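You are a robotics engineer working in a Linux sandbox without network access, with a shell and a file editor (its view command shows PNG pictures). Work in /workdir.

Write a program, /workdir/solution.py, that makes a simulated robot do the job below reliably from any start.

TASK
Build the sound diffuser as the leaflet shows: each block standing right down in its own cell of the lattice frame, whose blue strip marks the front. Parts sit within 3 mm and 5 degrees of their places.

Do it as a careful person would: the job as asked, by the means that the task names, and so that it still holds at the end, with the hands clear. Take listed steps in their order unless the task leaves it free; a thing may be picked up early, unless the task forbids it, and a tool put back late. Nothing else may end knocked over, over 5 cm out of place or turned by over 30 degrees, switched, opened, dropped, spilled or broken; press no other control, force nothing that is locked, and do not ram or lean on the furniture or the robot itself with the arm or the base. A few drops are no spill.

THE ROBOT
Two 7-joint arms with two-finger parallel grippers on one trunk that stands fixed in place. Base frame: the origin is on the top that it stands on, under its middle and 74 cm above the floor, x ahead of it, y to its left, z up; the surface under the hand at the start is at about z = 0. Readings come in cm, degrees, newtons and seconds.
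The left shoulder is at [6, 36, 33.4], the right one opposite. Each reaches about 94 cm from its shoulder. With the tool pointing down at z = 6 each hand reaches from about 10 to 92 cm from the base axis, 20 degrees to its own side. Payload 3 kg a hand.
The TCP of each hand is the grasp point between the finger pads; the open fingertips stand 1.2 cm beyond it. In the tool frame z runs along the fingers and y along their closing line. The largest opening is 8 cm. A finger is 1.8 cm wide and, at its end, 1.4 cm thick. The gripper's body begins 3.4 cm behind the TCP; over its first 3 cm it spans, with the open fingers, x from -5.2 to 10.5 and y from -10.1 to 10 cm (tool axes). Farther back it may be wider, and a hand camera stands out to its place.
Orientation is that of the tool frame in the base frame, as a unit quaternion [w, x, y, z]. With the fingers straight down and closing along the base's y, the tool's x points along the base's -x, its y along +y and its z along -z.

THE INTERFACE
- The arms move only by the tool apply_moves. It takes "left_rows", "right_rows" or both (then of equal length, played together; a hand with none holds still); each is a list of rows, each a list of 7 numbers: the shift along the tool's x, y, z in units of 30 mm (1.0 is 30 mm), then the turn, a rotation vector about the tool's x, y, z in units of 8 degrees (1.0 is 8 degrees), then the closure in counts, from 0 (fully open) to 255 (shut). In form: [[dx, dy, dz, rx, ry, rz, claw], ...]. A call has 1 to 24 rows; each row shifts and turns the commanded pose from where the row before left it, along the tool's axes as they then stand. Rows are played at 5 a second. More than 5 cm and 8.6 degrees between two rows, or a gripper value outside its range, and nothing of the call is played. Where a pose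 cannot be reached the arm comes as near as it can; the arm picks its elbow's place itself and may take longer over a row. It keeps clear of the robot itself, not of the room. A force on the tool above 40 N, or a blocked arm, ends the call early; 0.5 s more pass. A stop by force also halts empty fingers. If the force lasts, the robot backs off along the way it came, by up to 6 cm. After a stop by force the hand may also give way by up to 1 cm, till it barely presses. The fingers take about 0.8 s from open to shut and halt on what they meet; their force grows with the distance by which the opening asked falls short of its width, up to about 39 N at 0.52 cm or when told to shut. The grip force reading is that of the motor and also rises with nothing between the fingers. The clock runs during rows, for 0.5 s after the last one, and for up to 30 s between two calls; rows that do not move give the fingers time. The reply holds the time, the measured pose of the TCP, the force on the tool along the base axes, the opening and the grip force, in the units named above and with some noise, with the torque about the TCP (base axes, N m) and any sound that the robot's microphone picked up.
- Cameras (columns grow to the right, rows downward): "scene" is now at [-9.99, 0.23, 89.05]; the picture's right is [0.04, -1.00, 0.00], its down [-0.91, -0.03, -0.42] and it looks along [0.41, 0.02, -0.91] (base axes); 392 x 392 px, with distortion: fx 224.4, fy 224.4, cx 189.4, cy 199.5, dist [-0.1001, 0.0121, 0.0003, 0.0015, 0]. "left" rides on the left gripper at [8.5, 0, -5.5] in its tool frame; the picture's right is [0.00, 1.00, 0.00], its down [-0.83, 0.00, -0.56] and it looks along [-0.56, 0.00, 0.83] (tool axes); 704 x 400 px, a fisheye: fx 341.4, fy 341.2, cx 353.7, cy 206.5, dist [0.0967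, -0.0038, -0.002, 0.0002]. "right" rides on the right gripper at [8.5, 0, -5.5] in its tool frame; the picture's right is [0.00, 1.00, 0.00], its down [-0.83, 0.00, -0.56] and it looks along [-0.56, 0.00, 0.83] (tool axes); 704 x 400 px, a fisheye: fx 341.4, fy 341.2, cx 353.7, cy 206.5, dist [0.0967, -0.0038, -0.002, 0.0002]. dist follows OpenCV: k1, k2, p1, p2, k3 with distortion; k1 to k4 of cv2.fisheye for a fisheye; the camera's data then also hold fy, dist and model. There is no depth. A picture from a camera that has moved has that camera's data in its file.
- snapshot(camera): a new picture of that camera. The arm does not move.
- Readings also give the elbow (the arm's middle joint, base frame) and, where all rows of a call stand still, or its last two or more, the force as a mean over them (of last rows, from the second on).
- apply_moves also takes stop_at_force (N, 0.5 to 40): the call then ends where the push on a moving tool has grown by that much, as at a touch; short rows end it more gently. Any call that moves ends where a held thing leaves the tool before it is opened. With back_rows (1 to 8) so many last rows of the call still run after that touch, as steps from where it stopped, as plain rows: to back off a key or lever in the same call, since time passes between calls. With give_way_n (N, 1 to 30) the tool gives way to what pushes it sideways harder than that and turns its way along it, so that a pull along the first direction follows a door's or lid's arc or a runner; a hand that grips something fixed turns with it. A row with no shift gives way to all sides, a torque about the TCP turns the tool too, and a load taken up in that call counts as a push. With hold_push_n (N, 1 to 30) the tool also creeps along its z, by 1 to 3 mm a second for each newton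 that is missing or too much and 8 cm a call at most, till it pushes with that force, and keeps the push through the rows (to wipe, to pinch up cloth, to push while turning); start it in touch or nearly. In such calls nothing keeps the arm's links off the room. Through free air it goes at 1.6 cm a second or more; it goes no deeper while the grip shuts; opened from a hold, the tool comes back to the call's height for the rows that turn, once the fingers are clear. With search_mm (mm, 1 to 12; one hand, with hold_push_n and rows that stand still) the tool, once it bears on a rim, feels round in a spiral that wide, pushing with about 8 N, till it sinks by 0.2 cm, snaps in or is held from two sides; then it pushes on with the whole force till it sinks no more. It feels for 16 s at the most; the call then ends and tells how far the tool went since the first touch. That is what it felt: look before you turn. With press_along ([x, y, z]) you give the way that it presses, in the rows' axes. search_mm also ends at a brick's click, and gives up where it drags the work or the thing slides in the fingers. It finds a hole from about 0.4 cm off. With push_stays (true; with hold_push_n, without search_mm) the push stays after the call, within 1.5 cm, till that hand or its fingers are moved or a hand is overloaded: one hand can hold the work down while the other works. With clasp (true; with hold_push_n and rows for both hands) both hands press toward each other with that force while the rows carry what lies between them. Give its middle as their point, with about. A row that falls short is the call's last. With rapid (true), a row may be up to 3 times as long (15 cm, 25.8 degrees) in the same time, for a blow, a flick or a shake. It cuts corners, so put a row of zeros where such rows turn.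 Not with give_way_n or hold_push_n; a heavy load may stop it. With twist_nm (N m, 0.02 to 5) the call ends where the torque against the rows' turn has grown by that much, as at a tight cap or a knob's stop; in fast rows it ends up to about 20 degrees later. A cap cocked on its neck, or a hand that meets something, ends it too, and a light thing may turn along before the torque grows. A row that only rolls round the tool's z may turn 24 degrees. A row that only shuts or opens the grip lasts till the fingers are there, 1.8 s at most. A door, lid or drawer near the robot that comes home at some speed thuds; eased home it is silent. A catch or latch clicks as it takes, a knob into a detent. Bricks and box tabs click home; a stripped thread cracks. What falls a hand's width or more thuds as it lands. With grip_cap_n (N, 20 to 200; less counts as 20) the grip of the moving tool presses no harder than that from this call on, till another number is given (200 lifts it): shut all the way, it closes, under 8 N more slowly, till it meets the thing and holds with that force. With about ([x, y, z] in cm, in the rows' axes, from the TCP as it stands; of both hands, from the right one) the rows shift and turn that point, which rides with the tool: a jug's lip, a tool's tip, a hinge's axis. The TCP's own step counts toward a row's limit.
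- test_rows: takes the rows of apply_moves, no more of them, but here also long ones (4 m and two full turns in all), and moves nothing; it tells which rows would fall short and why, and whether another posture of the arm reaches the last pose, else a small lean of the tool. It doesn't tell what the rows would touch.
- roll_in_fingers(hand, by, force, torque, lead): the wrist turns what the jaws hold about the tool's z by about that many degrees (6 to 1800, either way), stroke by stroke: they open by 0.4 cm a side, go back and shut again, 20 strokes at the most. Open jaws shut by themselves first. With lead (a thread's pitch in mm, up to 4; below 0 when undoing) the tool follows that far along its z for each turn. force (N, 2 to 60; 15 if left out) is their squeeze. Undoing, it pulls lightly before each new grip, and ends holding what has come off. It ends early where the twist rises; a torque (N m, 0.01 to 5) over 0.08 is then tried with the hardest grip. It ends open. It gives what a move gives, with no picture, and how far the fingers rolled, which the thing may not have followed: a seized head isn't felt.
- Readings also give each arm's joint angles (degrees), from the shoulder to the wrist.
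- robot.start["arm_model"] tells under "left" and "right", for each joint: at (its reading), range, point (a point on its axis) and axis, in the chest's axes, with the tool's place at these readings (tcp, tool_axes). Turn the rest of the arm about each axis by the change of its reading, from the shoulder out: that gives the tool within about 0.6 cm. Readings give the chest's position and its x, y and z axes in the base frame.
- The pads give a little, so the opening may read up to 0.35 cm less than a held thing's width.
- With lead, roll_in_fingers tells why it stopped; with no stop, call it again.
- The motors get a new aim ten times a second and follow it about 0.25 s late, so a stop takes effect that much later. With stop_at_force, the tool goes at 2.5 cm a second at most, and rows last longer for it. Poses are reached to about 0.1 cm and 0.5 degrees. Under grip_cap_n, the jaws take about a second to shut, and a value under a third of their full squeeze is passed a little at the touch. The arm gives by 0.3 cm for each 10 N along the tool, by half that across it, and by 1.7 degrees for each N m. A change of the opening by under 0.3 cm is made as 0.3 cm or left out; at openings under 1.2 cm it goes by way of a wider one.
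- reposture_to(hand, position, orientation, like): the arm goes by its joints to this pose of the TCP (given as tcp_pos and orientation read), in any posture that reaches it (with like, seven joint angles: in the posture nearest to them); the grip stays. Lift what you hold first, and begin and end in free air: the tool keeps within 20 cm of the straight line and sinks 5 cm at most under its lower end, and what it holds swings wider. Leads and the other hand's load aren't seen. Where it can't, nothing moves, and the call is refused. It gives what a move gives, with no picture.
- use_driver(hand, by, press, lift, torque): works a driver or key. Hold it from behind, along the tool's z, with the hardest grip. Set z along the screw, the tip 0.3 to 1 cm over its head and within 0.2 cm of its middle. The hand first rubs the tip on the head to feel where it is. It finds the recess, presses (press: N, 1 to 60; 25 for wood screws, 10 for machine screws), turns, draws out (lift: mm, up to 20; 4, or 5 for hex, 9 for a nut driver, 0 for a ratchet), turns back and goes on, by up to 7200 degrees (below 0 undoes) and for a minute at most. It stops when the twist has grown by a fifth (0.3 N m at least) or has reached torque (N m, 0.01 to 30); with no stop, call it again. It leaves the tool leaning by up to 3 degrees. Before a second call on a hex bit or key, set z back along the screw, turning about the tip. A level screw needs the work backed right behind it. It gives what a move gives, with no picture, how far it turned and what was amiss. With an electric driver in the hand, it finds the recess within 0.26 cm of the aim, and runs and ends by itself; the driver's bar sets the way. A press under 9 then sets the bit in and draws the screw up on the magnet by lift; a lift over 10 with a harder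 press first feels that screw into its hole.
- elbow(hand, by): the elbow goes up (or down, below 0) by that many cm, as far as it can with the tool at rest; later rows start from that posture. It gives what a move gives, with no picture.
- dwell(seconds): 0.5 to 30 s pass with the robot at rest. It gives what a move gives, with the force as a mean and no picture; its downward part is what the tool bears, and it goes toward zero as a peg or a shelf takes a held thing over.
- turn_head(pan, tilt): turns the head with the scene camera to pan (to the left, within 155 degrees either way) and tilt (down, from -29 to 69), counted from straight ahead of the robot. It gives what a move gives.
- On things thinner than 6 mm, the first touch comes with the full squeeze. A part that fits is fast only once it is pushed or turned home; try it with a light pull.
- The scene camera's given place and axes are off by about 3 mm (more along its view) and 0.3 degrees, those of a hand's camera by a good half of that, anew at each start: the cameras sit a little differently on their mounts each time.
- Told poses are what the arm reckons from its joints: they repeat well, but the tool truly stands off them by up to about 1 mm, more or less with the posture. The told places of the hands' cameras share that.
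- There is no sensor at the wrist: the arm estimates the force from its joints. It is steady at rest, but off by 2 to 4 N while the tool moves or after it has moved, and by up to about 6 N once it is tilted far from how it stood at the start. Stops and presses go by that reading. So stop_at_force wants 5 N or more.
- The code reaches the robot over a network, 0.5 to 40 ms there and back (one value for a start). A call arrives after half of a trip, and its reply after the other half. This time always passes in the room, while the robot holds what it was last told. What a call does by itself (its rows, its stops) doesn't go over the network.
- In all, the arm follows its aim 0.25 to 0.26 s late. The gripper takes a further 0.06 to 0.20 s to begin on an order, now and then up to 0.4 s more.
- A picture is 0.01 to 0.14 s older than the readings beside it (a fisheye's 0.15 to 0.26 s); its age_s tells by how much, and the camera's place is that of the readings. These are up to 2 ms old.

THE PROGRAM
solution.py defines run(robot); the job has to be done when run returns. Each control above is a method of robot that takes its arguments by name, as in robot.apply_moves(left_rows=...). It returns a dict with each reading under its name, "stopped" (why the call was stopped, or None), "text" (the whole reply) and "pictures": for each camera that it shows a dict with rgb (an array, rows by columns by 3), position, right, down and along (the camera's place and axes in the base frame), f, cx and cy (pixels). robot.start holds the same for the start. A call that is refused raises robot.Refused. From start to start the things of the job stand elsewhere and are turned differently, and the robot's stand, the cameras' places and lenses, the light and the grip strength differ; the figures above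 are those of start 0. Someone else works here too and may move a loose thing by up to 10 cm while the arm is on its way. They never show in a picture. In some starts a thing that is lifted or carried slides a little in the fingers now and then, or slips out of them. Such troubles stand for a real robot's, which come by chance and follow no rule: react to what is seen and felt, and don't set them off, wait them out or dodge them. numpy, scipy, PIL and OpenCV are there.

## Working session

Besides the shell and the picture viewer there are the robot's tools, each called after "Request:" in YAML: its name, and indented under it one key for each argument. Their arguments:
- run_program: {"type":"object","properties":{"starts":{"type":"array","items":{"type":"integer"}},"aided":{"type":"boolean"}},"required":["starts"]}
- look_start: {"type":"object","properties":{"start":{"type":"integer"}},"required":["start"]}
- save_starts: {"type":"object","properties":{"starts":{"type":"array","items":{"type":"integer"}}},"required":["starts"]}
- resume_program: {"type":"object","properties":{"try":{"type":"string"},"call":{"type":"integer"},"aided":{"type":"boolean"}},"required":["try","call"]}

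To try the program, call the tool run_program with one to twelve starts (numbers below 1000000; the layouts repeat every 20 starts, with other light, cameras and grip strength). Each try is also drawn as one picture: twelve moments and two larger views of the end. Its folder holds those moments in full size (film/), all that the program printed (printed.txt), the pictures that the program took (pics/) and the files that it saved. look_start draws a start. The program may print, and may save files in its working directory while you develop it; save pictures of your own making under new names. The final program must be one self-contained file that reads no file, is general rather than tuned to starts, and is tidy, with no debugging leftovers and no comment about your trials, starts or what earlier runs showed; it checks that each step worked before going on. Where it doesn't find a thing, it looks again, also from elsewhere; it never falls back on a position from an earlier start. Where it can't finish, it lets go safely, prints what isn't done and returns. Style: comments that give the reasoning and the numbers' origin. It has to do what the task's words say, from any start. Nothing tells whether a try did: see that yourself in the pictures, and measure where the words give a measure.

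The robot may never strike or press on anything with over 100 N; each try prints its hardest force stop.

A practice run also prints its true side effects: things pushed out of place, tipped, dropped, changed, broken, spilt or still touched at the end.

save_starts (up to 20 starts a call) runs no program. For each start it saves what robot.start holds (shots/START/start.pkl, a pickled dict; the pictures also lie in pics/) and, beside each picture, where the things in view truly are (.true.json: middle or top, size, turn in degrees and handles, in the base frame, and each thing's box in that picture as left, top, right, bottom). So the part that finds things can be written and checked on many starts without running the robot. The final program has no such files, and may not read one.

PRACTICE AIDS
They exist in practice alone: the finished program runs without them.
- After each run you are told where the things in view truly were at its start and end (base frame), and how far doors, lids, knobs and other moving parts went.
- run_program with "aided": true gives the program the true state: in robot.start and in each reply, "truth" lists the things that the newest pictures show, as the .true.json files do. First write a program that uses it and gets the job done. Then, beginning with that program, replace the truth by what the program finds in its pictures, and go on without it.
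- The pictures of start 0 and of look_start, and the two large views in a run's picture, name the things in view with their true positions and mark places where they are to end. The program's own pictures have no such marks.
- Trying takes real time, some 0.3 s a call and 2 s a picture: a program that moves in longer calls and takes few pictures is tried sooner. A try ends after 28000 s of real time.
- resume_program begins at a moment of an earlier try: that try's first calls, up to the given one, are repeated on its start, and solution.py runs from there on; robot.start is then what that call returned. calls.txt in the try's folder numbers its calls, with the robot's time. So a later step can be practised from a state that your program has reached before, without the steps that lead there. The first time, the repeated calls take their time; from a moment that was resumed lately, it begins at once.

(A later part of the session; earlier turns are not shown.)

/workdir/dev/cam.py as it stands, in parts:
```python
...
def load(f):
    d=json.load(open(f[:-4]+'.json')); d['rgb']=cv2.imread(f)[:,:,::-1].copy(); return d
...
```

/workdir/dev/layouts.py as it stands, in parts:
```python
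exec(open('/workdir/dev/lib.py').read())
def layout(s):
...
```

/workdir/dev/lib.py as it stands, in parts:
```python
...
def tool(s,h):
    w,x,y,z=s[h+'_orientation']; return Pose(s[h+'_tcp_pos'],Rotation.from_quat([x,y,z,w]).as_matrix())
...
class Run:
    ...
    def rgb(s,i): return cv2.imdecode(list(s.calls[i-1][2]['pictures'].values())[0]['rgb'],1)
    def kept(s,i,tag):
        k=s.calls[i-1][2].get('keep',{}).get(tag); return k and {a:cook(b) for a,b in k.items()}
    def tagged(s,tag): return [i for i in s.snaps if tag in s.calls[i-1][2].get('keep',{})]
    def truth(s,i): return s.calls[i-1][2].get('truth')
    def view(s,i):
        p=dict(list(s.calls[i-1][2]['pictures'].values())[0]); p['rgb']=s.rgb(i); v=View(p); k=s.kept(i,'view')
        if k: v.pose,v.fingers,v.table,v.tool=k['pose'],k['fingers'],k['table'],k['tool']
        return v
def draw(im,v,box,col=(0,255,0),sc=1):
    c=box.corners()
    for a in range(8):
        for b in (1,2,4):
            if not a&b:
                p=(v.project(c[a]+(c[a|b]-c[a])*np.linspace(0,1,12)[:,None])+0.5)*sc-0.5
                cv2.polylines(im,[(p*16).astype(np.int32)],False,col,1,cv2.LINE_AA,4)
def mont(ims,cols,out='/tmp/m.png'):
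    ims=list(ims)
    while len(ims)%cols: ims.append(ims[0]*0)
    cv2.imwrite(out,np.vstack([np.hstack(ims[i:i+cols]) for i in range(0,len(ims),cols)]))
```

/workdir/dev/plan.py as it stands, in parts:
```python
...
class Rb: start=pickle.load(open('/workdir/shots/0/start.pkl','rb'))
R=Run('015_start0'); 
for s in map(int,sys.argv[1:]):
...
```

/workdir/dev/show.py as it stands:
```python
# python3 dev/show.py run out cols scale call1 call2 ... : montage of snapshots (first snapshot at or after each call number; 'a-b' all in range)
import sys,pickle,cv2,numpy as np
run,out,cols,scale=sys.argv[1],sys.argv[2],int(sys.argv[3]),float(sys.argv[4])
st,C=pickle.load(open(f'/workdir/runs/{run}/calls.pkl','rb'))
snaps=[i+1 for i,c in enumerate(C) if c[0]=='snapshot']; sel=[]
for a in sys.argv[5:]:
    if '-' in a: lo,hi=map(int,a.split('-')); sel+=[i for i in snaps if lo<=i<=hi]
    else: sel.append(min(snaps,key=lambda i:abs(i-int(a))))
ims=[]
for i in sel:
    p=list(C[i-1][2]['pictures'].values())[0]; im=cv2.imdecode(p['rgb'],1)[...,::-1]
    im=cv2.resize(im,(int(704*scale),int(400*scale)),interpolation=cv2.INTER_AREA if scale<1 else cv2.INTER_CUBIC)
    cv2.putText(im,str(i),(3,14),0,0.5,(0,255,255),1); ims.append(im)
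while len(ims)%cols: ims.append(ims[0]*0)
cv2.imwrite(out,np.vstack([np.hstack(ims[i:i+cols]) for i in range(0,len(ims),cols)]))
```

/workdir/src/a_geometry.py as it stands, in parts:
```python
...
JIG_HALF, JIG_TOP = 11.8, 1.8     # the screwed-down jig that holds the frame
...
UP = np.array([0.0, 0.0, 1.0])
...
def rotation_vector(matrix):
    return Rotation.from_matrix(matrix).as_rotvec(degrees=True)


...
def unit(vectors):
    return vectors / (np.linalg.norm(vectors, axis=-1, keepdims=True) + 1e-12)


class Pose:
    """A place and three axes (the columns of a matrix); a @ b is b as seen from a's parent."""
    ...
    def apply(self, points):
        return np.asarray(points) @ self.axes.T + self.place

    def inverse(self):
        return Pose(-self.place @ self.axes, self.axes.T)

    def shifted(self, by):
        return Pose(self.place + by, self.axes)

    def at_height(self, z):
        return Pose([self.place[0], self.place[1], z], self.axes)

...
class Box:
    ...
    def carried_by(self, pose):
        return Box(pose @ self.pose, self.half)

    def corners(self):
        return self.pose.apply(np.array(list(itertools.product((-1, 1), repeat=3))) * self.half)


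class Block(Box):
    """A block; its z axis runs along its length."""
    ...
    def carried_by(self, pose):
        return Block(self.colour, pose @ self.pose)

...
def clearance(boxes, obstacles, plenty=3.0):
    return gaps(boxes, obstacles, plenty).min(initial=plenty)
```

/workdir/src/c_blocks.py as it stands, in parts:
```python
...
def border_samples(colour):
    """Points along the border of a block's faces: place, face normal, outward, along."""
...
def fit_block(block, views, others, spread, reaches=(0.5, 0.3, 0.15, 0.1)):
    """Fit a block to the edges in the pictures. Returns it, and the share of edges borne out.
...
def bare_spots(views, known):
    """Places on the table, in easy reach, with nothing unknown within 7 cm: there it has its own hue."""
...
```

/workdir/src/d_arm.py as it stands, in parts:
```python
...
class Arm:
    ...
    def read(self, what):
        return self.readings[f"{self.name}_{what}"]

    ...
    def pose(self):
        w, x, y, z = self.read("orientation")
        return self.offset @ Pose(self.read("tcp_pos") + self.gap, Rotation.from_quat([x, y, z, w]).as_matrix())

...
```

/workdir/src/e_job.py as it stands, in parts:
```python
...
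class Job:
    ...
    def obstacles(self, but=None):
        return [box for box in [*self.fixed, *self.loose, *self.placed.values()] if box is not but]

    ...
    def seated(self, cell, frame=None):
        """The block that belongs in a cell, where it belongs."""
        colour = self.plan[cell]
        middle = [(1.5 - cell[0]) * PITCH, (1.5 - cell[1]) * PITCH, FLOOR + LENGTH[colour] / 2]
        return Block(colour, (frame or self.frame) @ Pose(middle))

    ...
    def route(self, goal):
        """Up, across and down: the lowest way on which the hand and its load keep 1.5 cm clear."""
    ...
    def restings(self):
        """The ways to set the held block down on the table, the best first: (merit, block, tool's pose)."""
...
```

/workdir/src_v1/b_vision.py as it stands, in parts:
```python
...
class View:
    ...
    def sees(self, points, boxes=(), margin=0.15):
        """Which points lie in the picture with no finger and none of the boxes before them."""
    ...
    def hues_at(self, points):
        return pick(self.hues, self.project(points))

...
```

```bash
cd /workdir && cat > dev/lg.sh <<'E'
#!/bin/bash
# lg.sh run [pattern] [width]
grep -a "${2:-TROU\|SOUND\|REFU\|choose\|aside\|down }" /workdir/runs/$1/notes.txt | cut -c1-${3:-170}
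E
chmod +x dev/lg.sh; dev/lg.sh 017_start0; dev/lg.sh 017_start0 " test " 200 | tail -42 | head -12;  echo; dev/lg.sh 017_start16;  grep -a -B6 -A8 TROU runs/017_start16/notes.txt | cut -c1-220; echo; grep -a -B4 TROU runs/017_start4/notes.txt runs/017_start5/notes.txt -h | cut -c1-200
```

```text
 75   96.5 choose left white [ 12.41 -12.86   2.28] -165 tilt 0.06 hold [0.   0.   1.65] 5.40 merit 1.32 to_cell True in_way 0 failed 0
111  140.3 choose right white [11.83 19.13  2.27] 59 tilt 23.99 hold [0.   0.   1.65] 5.40 merit 0.77 to_cell True in_way 0 failed 1
150  208.1 choose left white [ 14.6  -21.72   2.25] -87 tilt 12.04 hold [0.   0.   1.65] 5.40 merit -0.80 to_cell True in_way 1 failed 1
151  208.1 choose left orange [ 22.3  -20.23   3.55] 175 tilt 0.10 hold [0.  0.  2.9] 5.40 merit -1.67 to_cell False in_way 0 failed 0
164  225.1 aside [ 45.  -30.    3.5] 0.00 180 0.40 5.28
172  234.8 down [ 0.01 -0.03  0.13]
177  242.0 choose left white [ 14.6  -21.72   2.25] -87 tilt 12.04 hold [0.   0.   1.65] 5.40 merit 1.20 to_cell True in_way 0 failed 0
222  321.2 choose left white [ 1.95 18.89  2.24] -30 tilt 59.97 hold [0.   0.   1.65] 5.40 merit -5.13 to_cell False in_way 1 failed 3
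225  326.5 choose right orange [21.62 17.8   3.59] -177 tilt 0.15 hold [0.  0.  2.9] 4.70 merit -1.50 to_cell False in_way 0 failed 0
237  343.6 TROUBLE no spot to set the block down
    self.set_aside()
  File "solution.py", line 1062, in set_aside
    self.set_aside()
  File "solution.py", line 1062, in set_aside
 11   17.8 test every row is in reach
 16   21.6 test every row is in reach
 21   30.4 test every row is in reach
 26   35.3 test every row is in reach
 31   40.3 test every row is in reach
 41   52.7 test every row is in reach
 46   56.6 test every row is in reach
 51   63.2 test every row is in reach
 56   68.0 test every row is in reach
 61   72.9 test every row is in reach
 66   76.2 test every row is in reach
 75   96.5 test every row is in reach

 73   96.8 choose left white [ 21.32 -18.74   2.25] 179 tilt 0.08 hold [0.   0.   1.65] 5.40 merit 1.58 to_cell True in_way 0 failed 0
107  141.0 choose left white [12.75  5.46  2.31] -145 tilt 11.98 hold [0.   0.   1.65] 5.40 merit 0.63 to_cell True in_way 0 failed 0
165  228.7 TROUBLE the block does not go into its cell
166  228.7 aside [48.   39.    2.25] 0.00 -60 12.92 7.22
    self.set_aside()
  File "solution.py", line 1067, in set_aside
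162  224.5 trim [-0.37  0.31 -0.  ]
163  225.6 move left [32.29 -4.71  4.36] -90 err [ 0.6   0.3  38.71] [-0.08 -0.08  0.01] [0.6, 0.2, -1.6] 3.72 stopped in row 3 (left hand): the force on the tool changed by as much as was asked; the commanded pose now l
163  225.6 foot [32.24 -4.11  4.07] [ 1.37  0.31 25.72]
164  228.0 feel_in it sank and bears again, or is held from two sides; the comm [-0.03, -0.12, -0.63] [-0.8, -0.3, -0.4]
164  228.0 foot [32.27 -4.23  3.4 ] [ 1.69 -0.95 19.04]
165  228.7 move left [32.34 -4.83  8.51] -91 err [-0.3   0.3   0.03] [0. 0. 0.] [0.0, -0.3, -4.1] 3.72 None
165  228.7 TROUBLE the block does not go into its cell
166  228.7 test every row is in reach
166  228.7 aside [48.   39.    2.25] 0.00 -60 12.92 7.22
167  230.0 move left [32.31 -4.8  16.01] -91 err [0.23 0.16 0.2 ] [0. 0. 0.] [0.7, 0.4, -1.6] 3.72 None
168  234.7 move left [32.31 38.57 16.01] -91 err [-2.43  0.48 -0.19] [-0.24 -0.06  0.18] [-1.6, -1.4, -1.6] 3.69 None
169  236.3 move left [48.39 38.57 16.01] -60 err [ 0.94 -0.01 -0.25] [ 0.23  0.06 -0.07] [-3.8, -0.3, -0.9] 3.69 None
170  237.6 move left [48.39 38.57  6.16] -60 err [-0.09 -0.96  0.27] [-0.05 -0.19 -0.1 ] [-1.6, 1.2, -0.9] 3.69 None
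172  238.7 measure held [1.12 0.04 2.14] chg [1.72 0.16 3.86] [ 0.49  5.2  -0.72] 0.44
173  239.8 move left [48.31 38.68  5.42] -61 err [ 0.6  -1.26  5.1 ] [2.9  2.09 0.1 ] [-2.3, 0.4, -1.0] 3.69 stopped in row 1 (left hand): the force on the tool changed by as much as was asked; the commanded pose now lie

275  393.2 grip 0 3.74 30.20 [-1.0, 0.3, 0.1] None
276  393.2 test every row is in reach
276  393.2 carry (1, 1) 180 height 16.44 4 merit 0.94
277  394.4 move right [32.36 24.48 16.44] -174 err [ 0.19 -0.33  0.06] [ 0.23 -0.1   0.  ] [-0.2, 0.6, -1.4] 2.07 stopped in row 3 (right hand): the held thing left the tool; the commanded pose is now
277  394.4 TROUBLE the block slipped out of the fingers
--
181  236.4 sight [-1.25  0.29 -0.71] [-0.05 -0.03 -4.14] 0.88
182  237.6 grip 5.40 5.40 0.10 [0.7, -0.2, 2.5] None
183  241.9 move left [ 24.48 -27.46   6.68] -170 err [-0.75  0.19 -0.04] [0.05 0.38 0.25] [0.0, -1.2, 2.3] 5.40 None
185  243.0 sight [-2.24 -0.74 -0.03] [0.   0.   0.92] 0.08
185  243.0 TROUBLE the block is not where it was
```

```bash
cd /workdir && sed -n '/^107 /,/^151 /p' runs/017_start16/notes.txt | cut -c1-175 | grep -v trim; python3 dev/show.py 017_start16 /tmp/m.png 3 0.9 116-172
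```

```text
107  141.0 test every row is in reach
107  141.0 choose left white [12.75  5.46  2.31] -145 tilt 11.98 hold [0.   0.   1.65] 5.40 merit 0.63 to_cell True in_way 0 failed 0
108  142.1 grip 8.00 8.00 0.10 [-3.3, 1.0, -1.9] None
109  145.1 move left [12.75  5.47 34.51] -145 err [-0.1   0.51 -0.53] [-0.01  0.08 -0.18] [0.3, 0.0, -0.3] 8.00 None
110  146.8 move left [12.75  5.47 16.  ] -145 err [ 0.24 -1.3   1.37] [-0.09 -0.05 -0.13] [-1.4, 3.0, 0.1] 8.00 None
112  147.9 sight [-0.64 -0.59 -0.97] [-0.04  0.08 -1.24] 0.98
113  149.1 grip 5.40 5.39 0.00 [-1.7, 3.0, 0.1] None
114  153.4 move left [12.68  5.41  6.66] -146 err [ 0.46  0.62 -0.22] [0.09 0.02 0.11] [-0.6, 0.7, -0.6] 5.39 None
116  154.5 sight [ 0.1  -0.54  1.07] [0.07 0.21 0.22] 0.91
117  155.3 move left [12.7   5.36  6.27] -146 err [-0.27  0.13  0.08] [-0.27 -0.33 -0.07] [-1.2, 0.4, 0.2] 5.39 None
118  156.8 move left [12.7   5.36  3.97] -146 err [-0.17 -0.26  0.18] [ 0.13  0.27 -0.14] [-2.1, 0.5, 1.5] 5.39 None
119  157.7 grip 0 3.75 28.20 [-2.0, 0.6, 1.5] None
120  157.7 test every row is in reach
120  157.7 carry (1, 3) -90 height 8.51 3 merit 1.00
121  158.7 move left [12.68  5.33  8.51] -146 err [ 0.12  0.38 -0.21] [0.01 0.02 0.14] [-1.5, 1.5, -3.5] 3.75 None
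122  160.6 move left [32.11 -4.17  8.51] -90 err [ 0.66 -1.35 -0.22] [-0.17  0.06 -0.08] [-3.9, 1.7, -0.3] 3.69 None
123  161.5 move left [32.11 -4.17  8.51] -90 err [-0.74  0.55 -0.02] [ 0.33  0.05 -0.17] [-2.1, 0.1, -0.4] 3.69 None
125  162.6 measure held [ 0.39 -0.03  1.51] chg [ 0.1  -0.27 -1.02] [ 0.08 -1.55 -0.08] 0.55
126  163.4 move left [32.14 -4.18  8.54] -90 err [-0.12  0.38 -0.2 ] [-0.25 -0.19 -0.14] [-1.9, 0.3, -0.4] 3.69 None
128  165.7 move left [32.13 -4.15  7.21] -90 err [-0.2  -1.   10.29] [0. 0. 0.] [-0.3, 0.8, -1.5] 3.69 stopped in row 1 (left hand): the force on the tool changed by as much a
130  167.5 move left [32.12 -4.15  8.23] -90 err [-0.1 -0.5  0.4] [-0.16  0.02  0.16] [-0.4, -1.4, -0.2] 3.69 None
132  169.7 move left [32.09 -4.19  4.01] -90 err [ 0.1   0.4  42.39] [ 0.08 -0.1  -0.15] [-1.1, -0.6, -1.0] 3.69 stopped in row 3 (left hand): the force on the tool changed by
132  169.7 foot [32.08 -4.07  4.44] [-0.19  0.72 29.4 ]
133  179.6 feel_in it sank and bears again, or is held from two sides; the comm [0.16, -0.44, -0.12] [-3.6, 1.1, 0.1]
133  179.6 foot [32.2  -4.52  3.15] [ 1.   -3.76 16.53]
134  180.3 move left [32.27 -4.68  8.51] -90 err [-0.3  -0.01 -0.88] [-0.08 -0.09 -0.15] [-1.4, -0.8, -1.8] 3.69 None
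136  181.4 measure held [ 0.38 -0.01  1.46] chg [-0.05  0.2  -0.57] [ 0.26 -0.59  0.06] 0.57
137  182.3 move left [32.13 -4.3   8.44] -90 err [ 0.52 -0.63  0.3 ] [ 0.3   0.08 -0.03] [-0.8, -2.3, -1.3] 3.69 None
139  184.4 move left [32.19 -4.36  7.15] -90 err [-0.1 -0.1 11. ] [0. 0. 0.] [-1.6, -0.2, 0.3] 3.69 stopped in row 1 (left hand): the force on the tool changed by as much as w
141  186.6 move left [32.17 -4.29  3.95] -90 err [ 0.4 -0.2 42.2] [0.09 0.09 0.07] [-0.7, -0.1, -1.1] 3.69 stopped in row 3 (left hand): the force on the tool changed by as mu
141  186.6 foot [32.19 -4.17  4.42] [ 0.93 -0.25 29.17]
142  200.3 feel_in it sank and bears again, or is held from two sides; the comm [-0.23, -0.7, -0.54] [0.7, -0.2, -0.8]
142  200.3 foot [31.97 -4.96  3.84] [-1.27 -8.18 23.35]
143  201.2 move left [31.97 -5.06  8.51] -90 err [-0.7   0.4  -0.51] [0. 0. 0.] [0.2, 0.4, -3.1] 3.72 None
145  202.4 measure held [ 0.63 -0.    1.54] chg [2.47 0.09 0.87] [-0.26 -0.84  0.08] 0.27
146  203.2 move left [32.05 -4.49  8.48] -90 err [ 0.62 -0.6   0.3 ] [-0.21  0.16  0.17] [-0.1, 0.1, -2.4] 3.72 None
148  205.0 move left [32.01 -4.45  8.5 ] -90 err [ 0.   0.  -0.1] [0. 0. 0.] [0.1, 0.7, -2.1] 3.72 None
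150  207.3 move left [32.01 -4.45  7.3 ] -90 err [0.3  0.7  5.07] [0. 0. 0.] [0.3, -0.6, 0.0] 3.72 stopped in row 1 (left hand): the force on the tool changed by as much as wa
```

View /tmp/m.png

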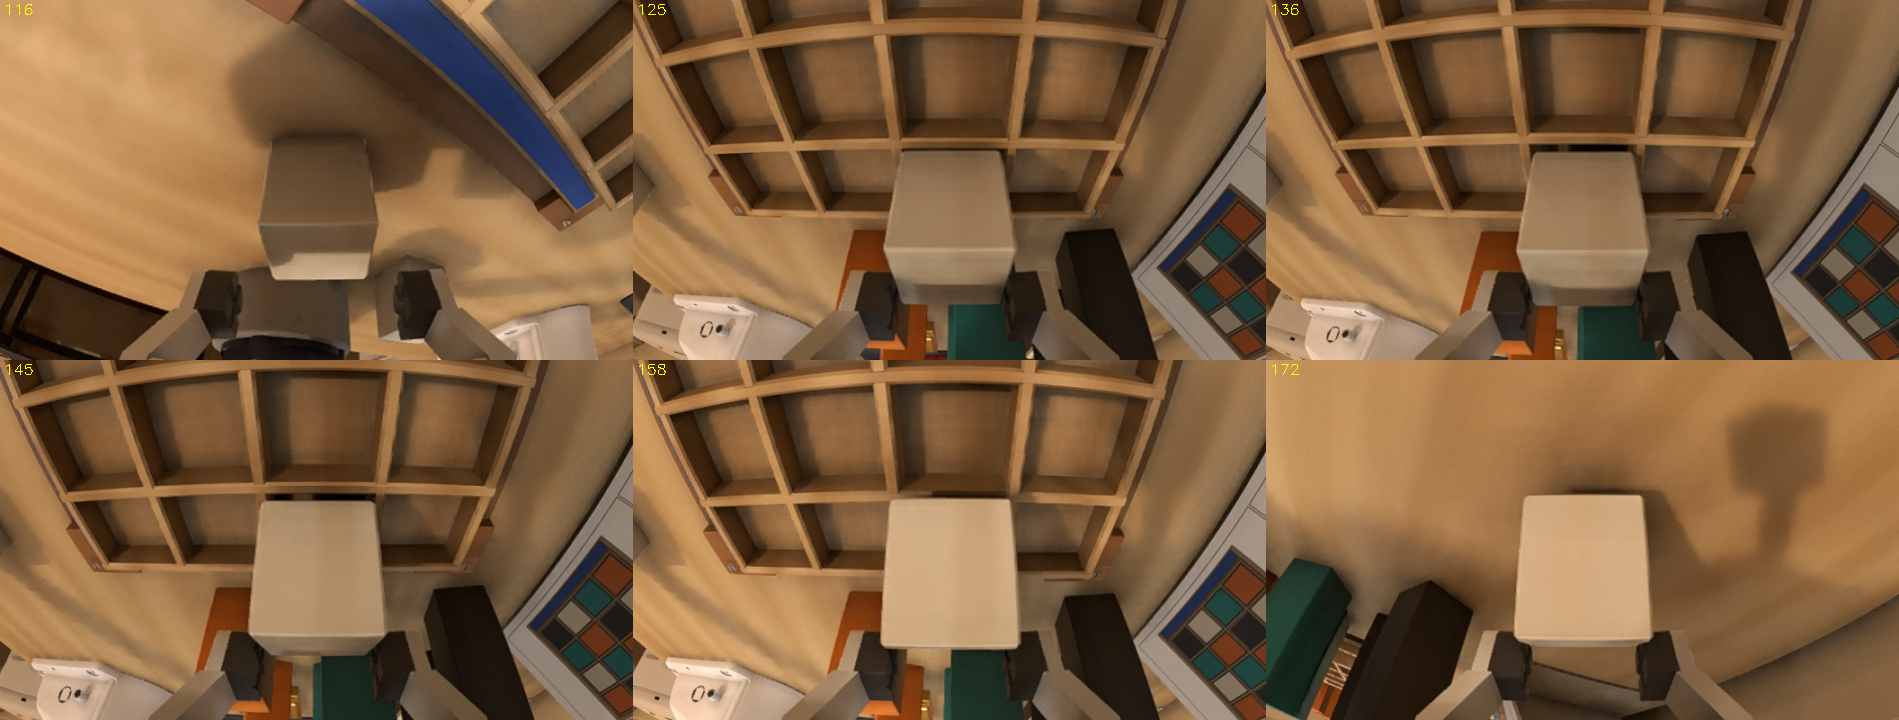

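```bash
cd /workdir && cat > /tmp/t.py <<'E'
exec(open('/workdir/dev/lib.py').read())
import collections
for name in ['015_start0','015_start1','015_start2','015_start3','017_start5','014_start30','017_start4','017_start16']:
    R=Run(name); D=collections.defaultdict(list)
    for tag in ('sight','measure'):
        for i in R.tagged(tag):
            k=R.kept(i,tag); b=k['block']; v=R.view(i)
            if b.colour!='white': continue
            P,N,O,A=border_samples('white'); p=b.pose.apply(P-0.5*O); n=N@b.pose.axes.T
            f=(n*unit(v.pose.place-p)).sum(1)>0.2; f&=v.sees(p,k['others'])
            h=v.hues_at(p)-v.table; far=np.linalg.norm(v.pose.place-b.pose.place)>17
            t=('far' if far else 'near') if tag=='sight' else 'held'
            D[t+'top']+=list(h[f&(n[:,2]>0.6)]); D[t+'side']+=list(h[f&(n[:,2]<0.6)])
            a=np.linspace(0,6.28,60); q=b.pose.place*[1,1,0]+np.c_[np.cos(a),np.sin(a),0*a]*4.5+(UP*2 if tag=='measure' else 0)
            oth=[o for o in k['others'] if isinstance(o,Block) or tag=='sight']
            D[t+'bg']+=list((v.hues_at(q)-v.table)[v.sees(q,oth+[b],0.5)])
    print(name,' '.join('%s %s'%(t,np.percentile(np.array(D[t])@[-1,1,0],[10,50,90]).round(2)) for t in ('fartop','farside','farbg','nearside','nearbg','heldside','heldbg')).replace('  ',' '))
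E
python3 /tmp/t.py
```

```text
015_start0 fartop [0.21 0.27 0.29] farside [-0.19 -0.14 -0.08] farbg [-0.15 -0.07 0.03] nearside [-0.29 -0.12 -0.08] nearbg [-0.39 -0.17 -0.06] heldside [-0.11 0.03 0.16] heldbg [-0.66 -0.16 0.01]
015_start1 fartop [0.1 0.29 0.33] farside [-0.17 -0.04 0.15] farbg [-0.17 -0.05 0.07] nearside [-0.19 -0.03 0.14] nearbg [-0.22 -0.06 0.08] heldside [0.03 0.13 0.15] heldbg [-0.39 -0.16 0.06]
015_start2 fartop [0.13 0.27 0.34] farside [-0.03 0.02 0.05] farbg [-0.15 -0.02 0.07] nearside [-0.12 0.01 0.05] nearbg [-0.28 -0.06 0.07] heldside [0.01 0.08 0.16] heldbg [-0.42 -0.1  0.04]
015_start3 fartop [0.25 0.31 0.34] farside [0.03 0.09 0.13] farbg [-0.08 -0.01 0.07] nearside [0.02 0.09 0.16] nearbg [-0.16 -0.05 0.05] heldside [-0.05 0.11 0.13] heldbg [-0.31 -0.13 0.05]
017_start5 fartop [0.16 0.25 0.35] farside [-0.22 -0.04 0.09] farbg [-0.18 -0.06 0.1 ] nearside [-0.18 -0.05 0.11] nearbg [-0.3 -0.12 0.11] heldside [-0.14 0.08 0.16] heldbg [-0.41 -0.04 0.09]
014_start30 fartop [0.14 0.24 0.31] farside [-0.29 -0.02 0.07] farbg [-0.19 -0.06 0.06] nearside [-0.22 -0.1  0.01] nearbg [-0.38 -0.21 0.05] heldside [-0.04 0.02 0.08] heldbg [-0.42 -0.16 -0.01]
017_start4 fartop [0.19 0.27 0.33] farside [-0.02 0.02 0.15] farbg [-0.14 -0.  0.08] nearside [-0.05 0.01 0.1 ] nearbg [-0.22 -0.01 0.1 ] heldside [-0.03 0.06 0.16] heldbg [-0.27 -0.01 0.13]
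017_start16 fartop [0.19 0.23 0.25] farside [-0.24 -0.14 -0.09] farbg [-0.15 -0.05 0.07] nearside [-0.21 -0.12 -0.04] nearbg [-0.21 -0.09 0.11] heldside [0.06 0.13 0.18] heldbg [-0.4 -0.18 -0.03]
```

```bash
cd /workdir && cat > /tmp/t.py <<'E'
exec(open('/workdir/dev/lib.py').read())
import sys
def outline_scores(colour, places, axes, view, others, inset):
    border, normals, outwards = (np.einsum("nij,mj->nmi", axes, part) for part in border_samples(colour)[:3])
    border = border + places[:, None]
    weight = np.maximum((normals * unit(view.pose.place - border)).sum(2), 0)
    used = weight > 0.1
    inner=border-inset*outwards
    weight[used] *= view.sees(inner[used], others)
    change = np.abs(view.hues_at(inner[used]) - view.hues_at((border + inset * outwards)[used])) @ [1, 0.7, 0.7]
    flat = np.abs(view.hues_at(inner[used]) - view.hues_at((border - 3*inset * outwards)[used])) @ [1, 0.7, 0.7]
    score = np.zeros(weight.shape); score[used]=np.clip((change-flat)/0.2,-0.5,1)
    return (score*weight).sum(1)/(4+(weight*used).sum(1))
def fit_held(held, tool, view, others):
    x, z, a = (g.ravel() for g in np.meshgrid(np.arange(-2.4,2.5,0.2), np.arange(-0.6,1.9,0.2), np.arange(-45,46,3.)))
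    R = Rotation.from_rotvec(np.outer(a,[0,1,0]),degrees=True).as_matrix()
    places = R@held.pose.place + np.c_[x,0*x,z]; axes = R@held.pose.axes
    inside = (np.abs(np.einsum('ni,nij->nj',[0,0,0.9]-places,axes))<held.half+0.3).all(1)
    places,axes=tool.apply(places[inside]),tool.axes@axes[inside]
    sc = outline_scores(held.colour,places,axes,view,others,0.15)
    starts=[held.carried_by(tool)]
    for _ in range(6):
        i=sc.argmax(); starts.append(Block(held.colour,Pose(places[i],axes[i])))
        sc[np.linalg.norm(places-places[i],axis=1)+2*np.linalg.norm(axes-axes[i],axis=(1,2))<0.8]=-9
    return [fit_block(s,[view],others,(0.3,0.3,0.3,2,2,1) ) for s in starts]
if __name__=='__main__':
  ims=[]
  for name in sys.argv[1:]:
    R=Run(name)
    for i in R.tagged('measure'):
        k=R.kept(i,'measure'); v=R.view(i); held=k['block'].carried_by(v.tool.inverse()); t=time.time()
        F=fit_held(held,v.tool,v,k['others']); d=lambda b:np.abs(b.corners()-F[0][0].corners()).max()
        best=max(F,key=lambda f:f[1]); h=best[0].carried_by(v.tool.inverse())
        same=[j for j,f in enumerate(F) if d(f[0])<0.15]; oth=max([f[1] for f in F if d(f[0])>=0.15],default=0)
        print(i,held.colour[0],'%.2f %.2f'%(F[0][1],oth),same[1:2],end=' | ')
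        if d(best[0])>0.15:
            print('\n  CHANGED',h.pose.place-held.pose.place,rotation_vector(h.pose.axes@held.pose.axes.T),round(best[1],2),round(time.time()-t,1))
            im=np.ascontiguousarray(R.rgb(i)[...,::-1]); draw(im,v,best[0]); ims.append(im[:,180:530])
    print()
  if ims: mont(ims[:10],5)
E
python3 /tmp/t.py 017_start16 017_start5 015_start2
```

```text
92 w 0.96 0.79 [2] | 125 w 0.55 0.98 [] | 
  CHANGED [ 0.33 -0.03  1.51] [ 0.3  -2.55  0.09] 0.98 1.3
136 w 0.57 0.91 [] | 
  CHANGED [0.33 0.03 1.54] [ 0.43 -1.15  0.08] 0.91 1.1
145 w 0.27 0.96 [] | 
  CHANGED [0.91 0.01 1.24] [-0.24 18.27  0.02] 0.96 1.0
158 w 0.38 0.95 [] | 
  CHANGED [0.87 0.   1.01] [ 0.05 26.64 -0.04] 0.95 1.4
172 w 0.44 0.95 [5] | 
  CHANGED [ 0.6  -0.02  0.93] [ 3.82 22.68 -1.57] 0.95 1.3

91 w 0.91 0.69 [6] | 128 w 0.88 0.66 [3] | 159 w 0.95 0.70 [3] | 225 w 0.96 0.67 [1] | 255 o 0.88 0.82 [1] | 287 o 0.95 0.64 [1] | 319 t 0.96 0.63 [1] | 345 o 1.00 0.79 [1] | 377 o 0.92 0.79 [1] | 409 t 0.88 0.65 [1] | 443 t 1.00 0.75 [4] | 473 t 1.00 0.65 [3] | 506 t 0.92 0.80 [1] | 539 b 0.83 0.80 [1] | 571 b 0.96 0.69 [1] | 603 b 0.67 0.60 [1] | 636 b 0.92 0.70 [1] | 
77 w 0.96 0.81 [2] | 87 w 0.88 0.75 [] | 112 w 0.96 0.71 [1] | 146 w 0.88 0.80 [5] | 177 w 0.83 0.71 [2] | 209 o 0.92 0.78 [3] | 221 o 0.94 0.69 [1] | 246 o 0.96 0.72 [1] | 254 o 0.81 0.80 [3] | 280 o 0.96 0.80 [1] | 311 o 0.92 0.79 [1] | 323 o 0.81 0.62 [1] | 349 t 0.92 0.59 [1] | 379 t 1.00 0.67 [1] | 411 t 0.85 0.64 [1] | 441 t 0.96 0.69 [1] | 471 b 0.95 0.53 [1] | 505 b 0.72 1.00 [1] | 
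  CHANGED [ 0.02  0.04 -0.06] [-0.32  0.16 -0.02] 1.0 0.9
535 b 0.92 0.60 [1] | 566 b 1.00 0.59 [1] | 
```

View /tmp/m.png

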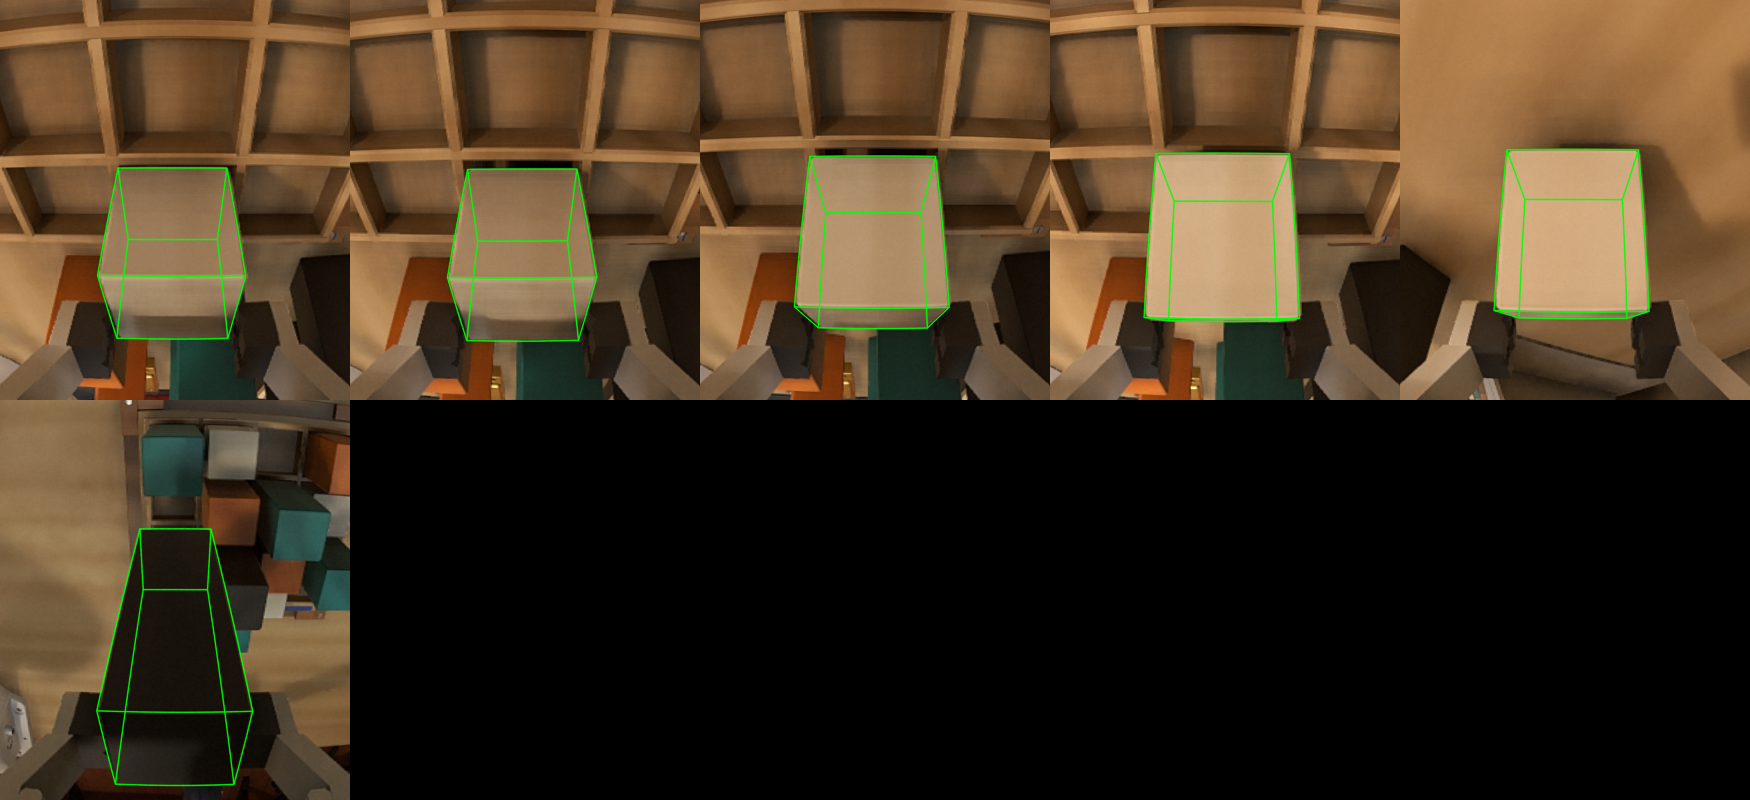

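```bash
cd /workdir && cat >> dev/lib.py <<'E'
class _Rb: start=pickle.load(open('/workdir/shots/0/start.pkl','rb'))
PLAN={(r,c):dict(T='teal',W='white',B='black',O='orange')[k] for r,row in enumerate('TWBO BOTW WBOT OTWB'.split()) for c,k in enumerate(row)}
def job_at(R,i):
    """rebuild a Job from the newest sight picture at or before call i"""
    n=max(t for t in R.tagged('sight') if t<=i); k=R.kept(n,'sight'); j=Job(_Rb); j.plan=PLAN
    j.fixed=[b for b in k['others'] if not isinstance(b,Block)]; j.frame=[b for b in j.fixed if abs(b.half[0]-JIG_HALF)<1e-6][0].pose.at_height(0)
    for b in [b for b in k['others'] if isinstance(b,Block)]+[k['block']]:
        c=[c for c in PLAN if np.linalg.norm(j.seated(c).pose.place-b.pose.place)<0.3]
        if c: j.placed[c[0]]=b
        else: j.loose.append(b)
    return j,k['block']
E
cat > /tmp/t.py <<'E'
exec(open('/workdir/dev/lib.py').read())
R=Run('017_start0'); j,b=job_at(R,237); k=R.kept(R.tagged('sight')[0],'sight')
vs=[R.view(i) for i in R.snaps[:13]]; vs=[v for v in vs if v.pose.place[2]>40]
j.spots=bare_spots(vs,k['others']+[k['block']]); print(len(j.spots))
a=j.arm=j.arms[1]; a.readings=R.calls[236][2]; j.loose.remove(b); j.held=b.carried_by(a.pose.inverse()); print(a.pose.place,a.pose.heading)
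print(sorted([(round(clearance([Box(Pose(s+UP),[1,1,1])],j.obstacles(),11),1),s[:2].tolist()) for s in j.spots])[::-1][:30])
L=list(j.restings()); print(len(L))
for m,bl,p in L[:300:40]: print(round(m,1),bl.pose.place,round(p.heading),round(p.tilt),j.route(p.shifted(UP*2)) is not None)
E
python3 /tmp/t.py
```

```text
151
[21.67 17.49  6.39] -176.79227445769016
[(np.float64(2.9), [48.0, -24.0]), (np.float64(2.8), [45.0, -24.0]), (np.float64(2.5), [36.0, -18.0]), (np.float64(2.4), [39.0, -18.0]), (np.float64(2.1), [42.0, -21.0]), (np.float64(1.8), [42.0, -18.0]), (np.float64(1.7), [42.0, -24.0]), (np.float64(1.6), [42.0, -15.0]), (np.float64(1.4), [39.0, 15.0]), (np.float64(1.4), [39.0, 12.0]), (np.float64(1.4), [39.0, 9.0]), (np.float64(1.4), [39.0, 6.0]), (np.float64(1.4), [39.0, 3.0]), (np.float64(1.4), [39.0, 0.0]), (np.float64(1.4), [39.0, -3.0]), (np.float64(1.4), [39.0, -6.0]), (np.float64(1.3), [42.0, -12.0]), (np.float64(1.1), [39.0, -9.0]), (np.float64(1.1), [36.0, 33.0]), (np.float64(1.1), [33.0, 21.0]), (np.float64(1.1), [33.0, 18.0]), (np.float64(1.0), [42.0, -9.0]), (np.float64(0.9), [39.0, -12.0]), (np.float64(0.9), [39.0, -15.0]), (np.float64(0.8), [42.0, -6.0]), (np.float64(0.8), [39.0, 18.0]), (np.float64(0.8), [36.0, 18.0]), (np.float64(0.5), [42.0, -3.0]), (np.float64(0.5), [39.0, -27.0]), (np.float64(0.3), [42.0, 0.0])]
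0
```

```bash
cd /workdir && cat dev/u2.py; python3 - <<'E'
import pickle
exec(open('/workdir/dev/lib.py').read())
R=Run('017_start4'); print(R.snaps[-6:]); print([t for t in R.truth(R.snaps[-4])['things'] if t['tilt']>5] if isinstance(R.truth(R.snaps[-4]),dict) else str(R.truth(R.snaps[-4]))[:1500])
E
```

```text
exec(open('/workdir/dev/lib.py').read())
for fn in OLD[10:]:
    L=pickle.load(open(fn,'rb'))
    S=[l for l in L if l[0] in('side','mid')]
    V=[oldview(l) for l in S]
    for v in V: v.table=v.table_hue()
    f=find_frame(V[1]); plan,sheet=read_plan(oldview([l for l in L if l[0]=='leaf'][0]),f)
    if '005' in fn:
      for h in ('left','right'):
        m,o,q=calibrate([oldview(l) for l in L if l[1]==h and l[0] in('mid','lat')],f,[])
        for v,l in zip(V,S):
            if l[1]==h: v.pose=o@v.told@m
    T={}
    for l in L:
        for t in l[2]['truth']: T[tuple(t['centre'])]=t
    others=[sheet,Box(f@Pose([0,0,RIM/2]),[9,9,RIM/2]),Box.between([-10,-3,0],[8.3,3,10.5]),Box.between([-10,-3,0],[3,3,80])]+[Box(Pose([3,36*s,15]),[10,8,15]) for s in (1,-1)]
    t0=time.time(); out=[]
    for c in ('teal','orange','black','white'):
        B=find_standing(c,V,others,6); others+=B
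        for b in B:
            tt=min((t for t in T.values() if t['name'].startswith(c)),key=lambda t:np.linalg.norm(b.pose.place-t['centre']))
            e=np.linalg.norm((b.pose.place-tt['centre'])[:2]); ey=(b.pose.heading-tt['yaw']+45)%90-45
            out.append((c,e,ey,*b.q,b.pose.place))
    good=[o for o in out if o[1]<1.2]
    print(fn[-10:-8],len(T),len(good),'maxerr %.2f %.1f'%(max(o[1] for o in good),max(abs(o[2]) for o in good)),
      ' '.join('%s%d %.2f/%.2f'%(c[0],sum(o[0]==c for o in good),min([o[3] for o in good if o[0]==c],default=0),min([o[4] for o in good if o[0]==c],default=0)) for c in LENGTH),'t %.1f'%(time.time()-t0),*['%s %.2f %.2f %s'%(o[0],o[3],o[4],o[5].round()) for o in out if o[1]>=1.2])
[292, 297, 304, 308, 318, 332]
[{'name': 'white block', 'centre': [37.2, -4.2, 3.8], 'size': [3.8, 3.8, 4.5], 'yaw': 90.0, 'tilt': 0, 'foot_top_z': [1.5, 6.0]}, {'name': 'white block', 'centre': [28.4, 0.2, 3.8], 'size': [3.8, 3.8, 4.5], 'yaw': -90.0, 'tilt': 0, 'foot_top_z': [1.5, 6.0]}, {'name': 'white block', 'centre': [32.8, 9.0, 3.8], 'size': [3.8, 3.8, 4.5], 'yaw': 0.0, 'tilt': 0, 'foot_top_z': [1.5, 6.0]}, {'name': 'white block', 'centre': [41.6, 4.7, 3.8], 'size': [3.8, 3.8, 4.5], 'yaw': 0.0, 'tilt': 0, 'foot_top_z': [1.5, 6.0]}, {'name': 'orange block', 'centre': [32.7, 20.1, 1.9], 'size': [3.8, 3.8, 7.0], 'yaw': 103.0, 'tilt': 90, 'foot_top_z': [0.0, 3.8]}, {'name': 'orange block', 'centre': [32.8, 0.2, 5.0], 'size': [3.8, 3.8, 7.0], 'yaw': 1.0, 'tilt': 0, 'foot_top_z': [1.5, 8.5]}, {'name': 'orange block', 'centre': [28.4, 9.1, 5.0], 'size': [3.8, 3.8, 7.0], 'yaw': 91.0, 'tilt': 0, 'foot_top_z': [1.5, 8.5]}, {'name': 'orange block', 'centre': [32.3, -25.2, 3.5], 'size': [3.8, 3.8, 7.0], 'yaw': 175.0, 'tilt': 0, 'foot_top_z': [0.0, 7.0]}, {'name':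 'teal block', 'centre': [45.6, 25.2, 4.8], 'size': [3.8, 3.8, 9.5], 'yaw': -99.0, 'tilt': 0, 'foot_top_z': [0.0, 9.5]}, {'name': 'teal block', 'centre': [38.3, 22.7, 4.8], 'size': [3.8, 3.8, 9.5], 'yaw': -91.0, 'tilt': 0, 'foot_top_z': [0.0, 9.5]}, {'name': 'teal block', 'centre': [37.8, -13.6, 4.8], 'size': [3.8, 3.8, 9.5], 'yaw': -93.0, 'tilt': 0, 'foot_top_z': [0.0, 9.5]}, {'name': 'teal block', 'centre': [38.7, -24.8, 4.8], 'size': [3.8, 3.8, 9.5], 
```

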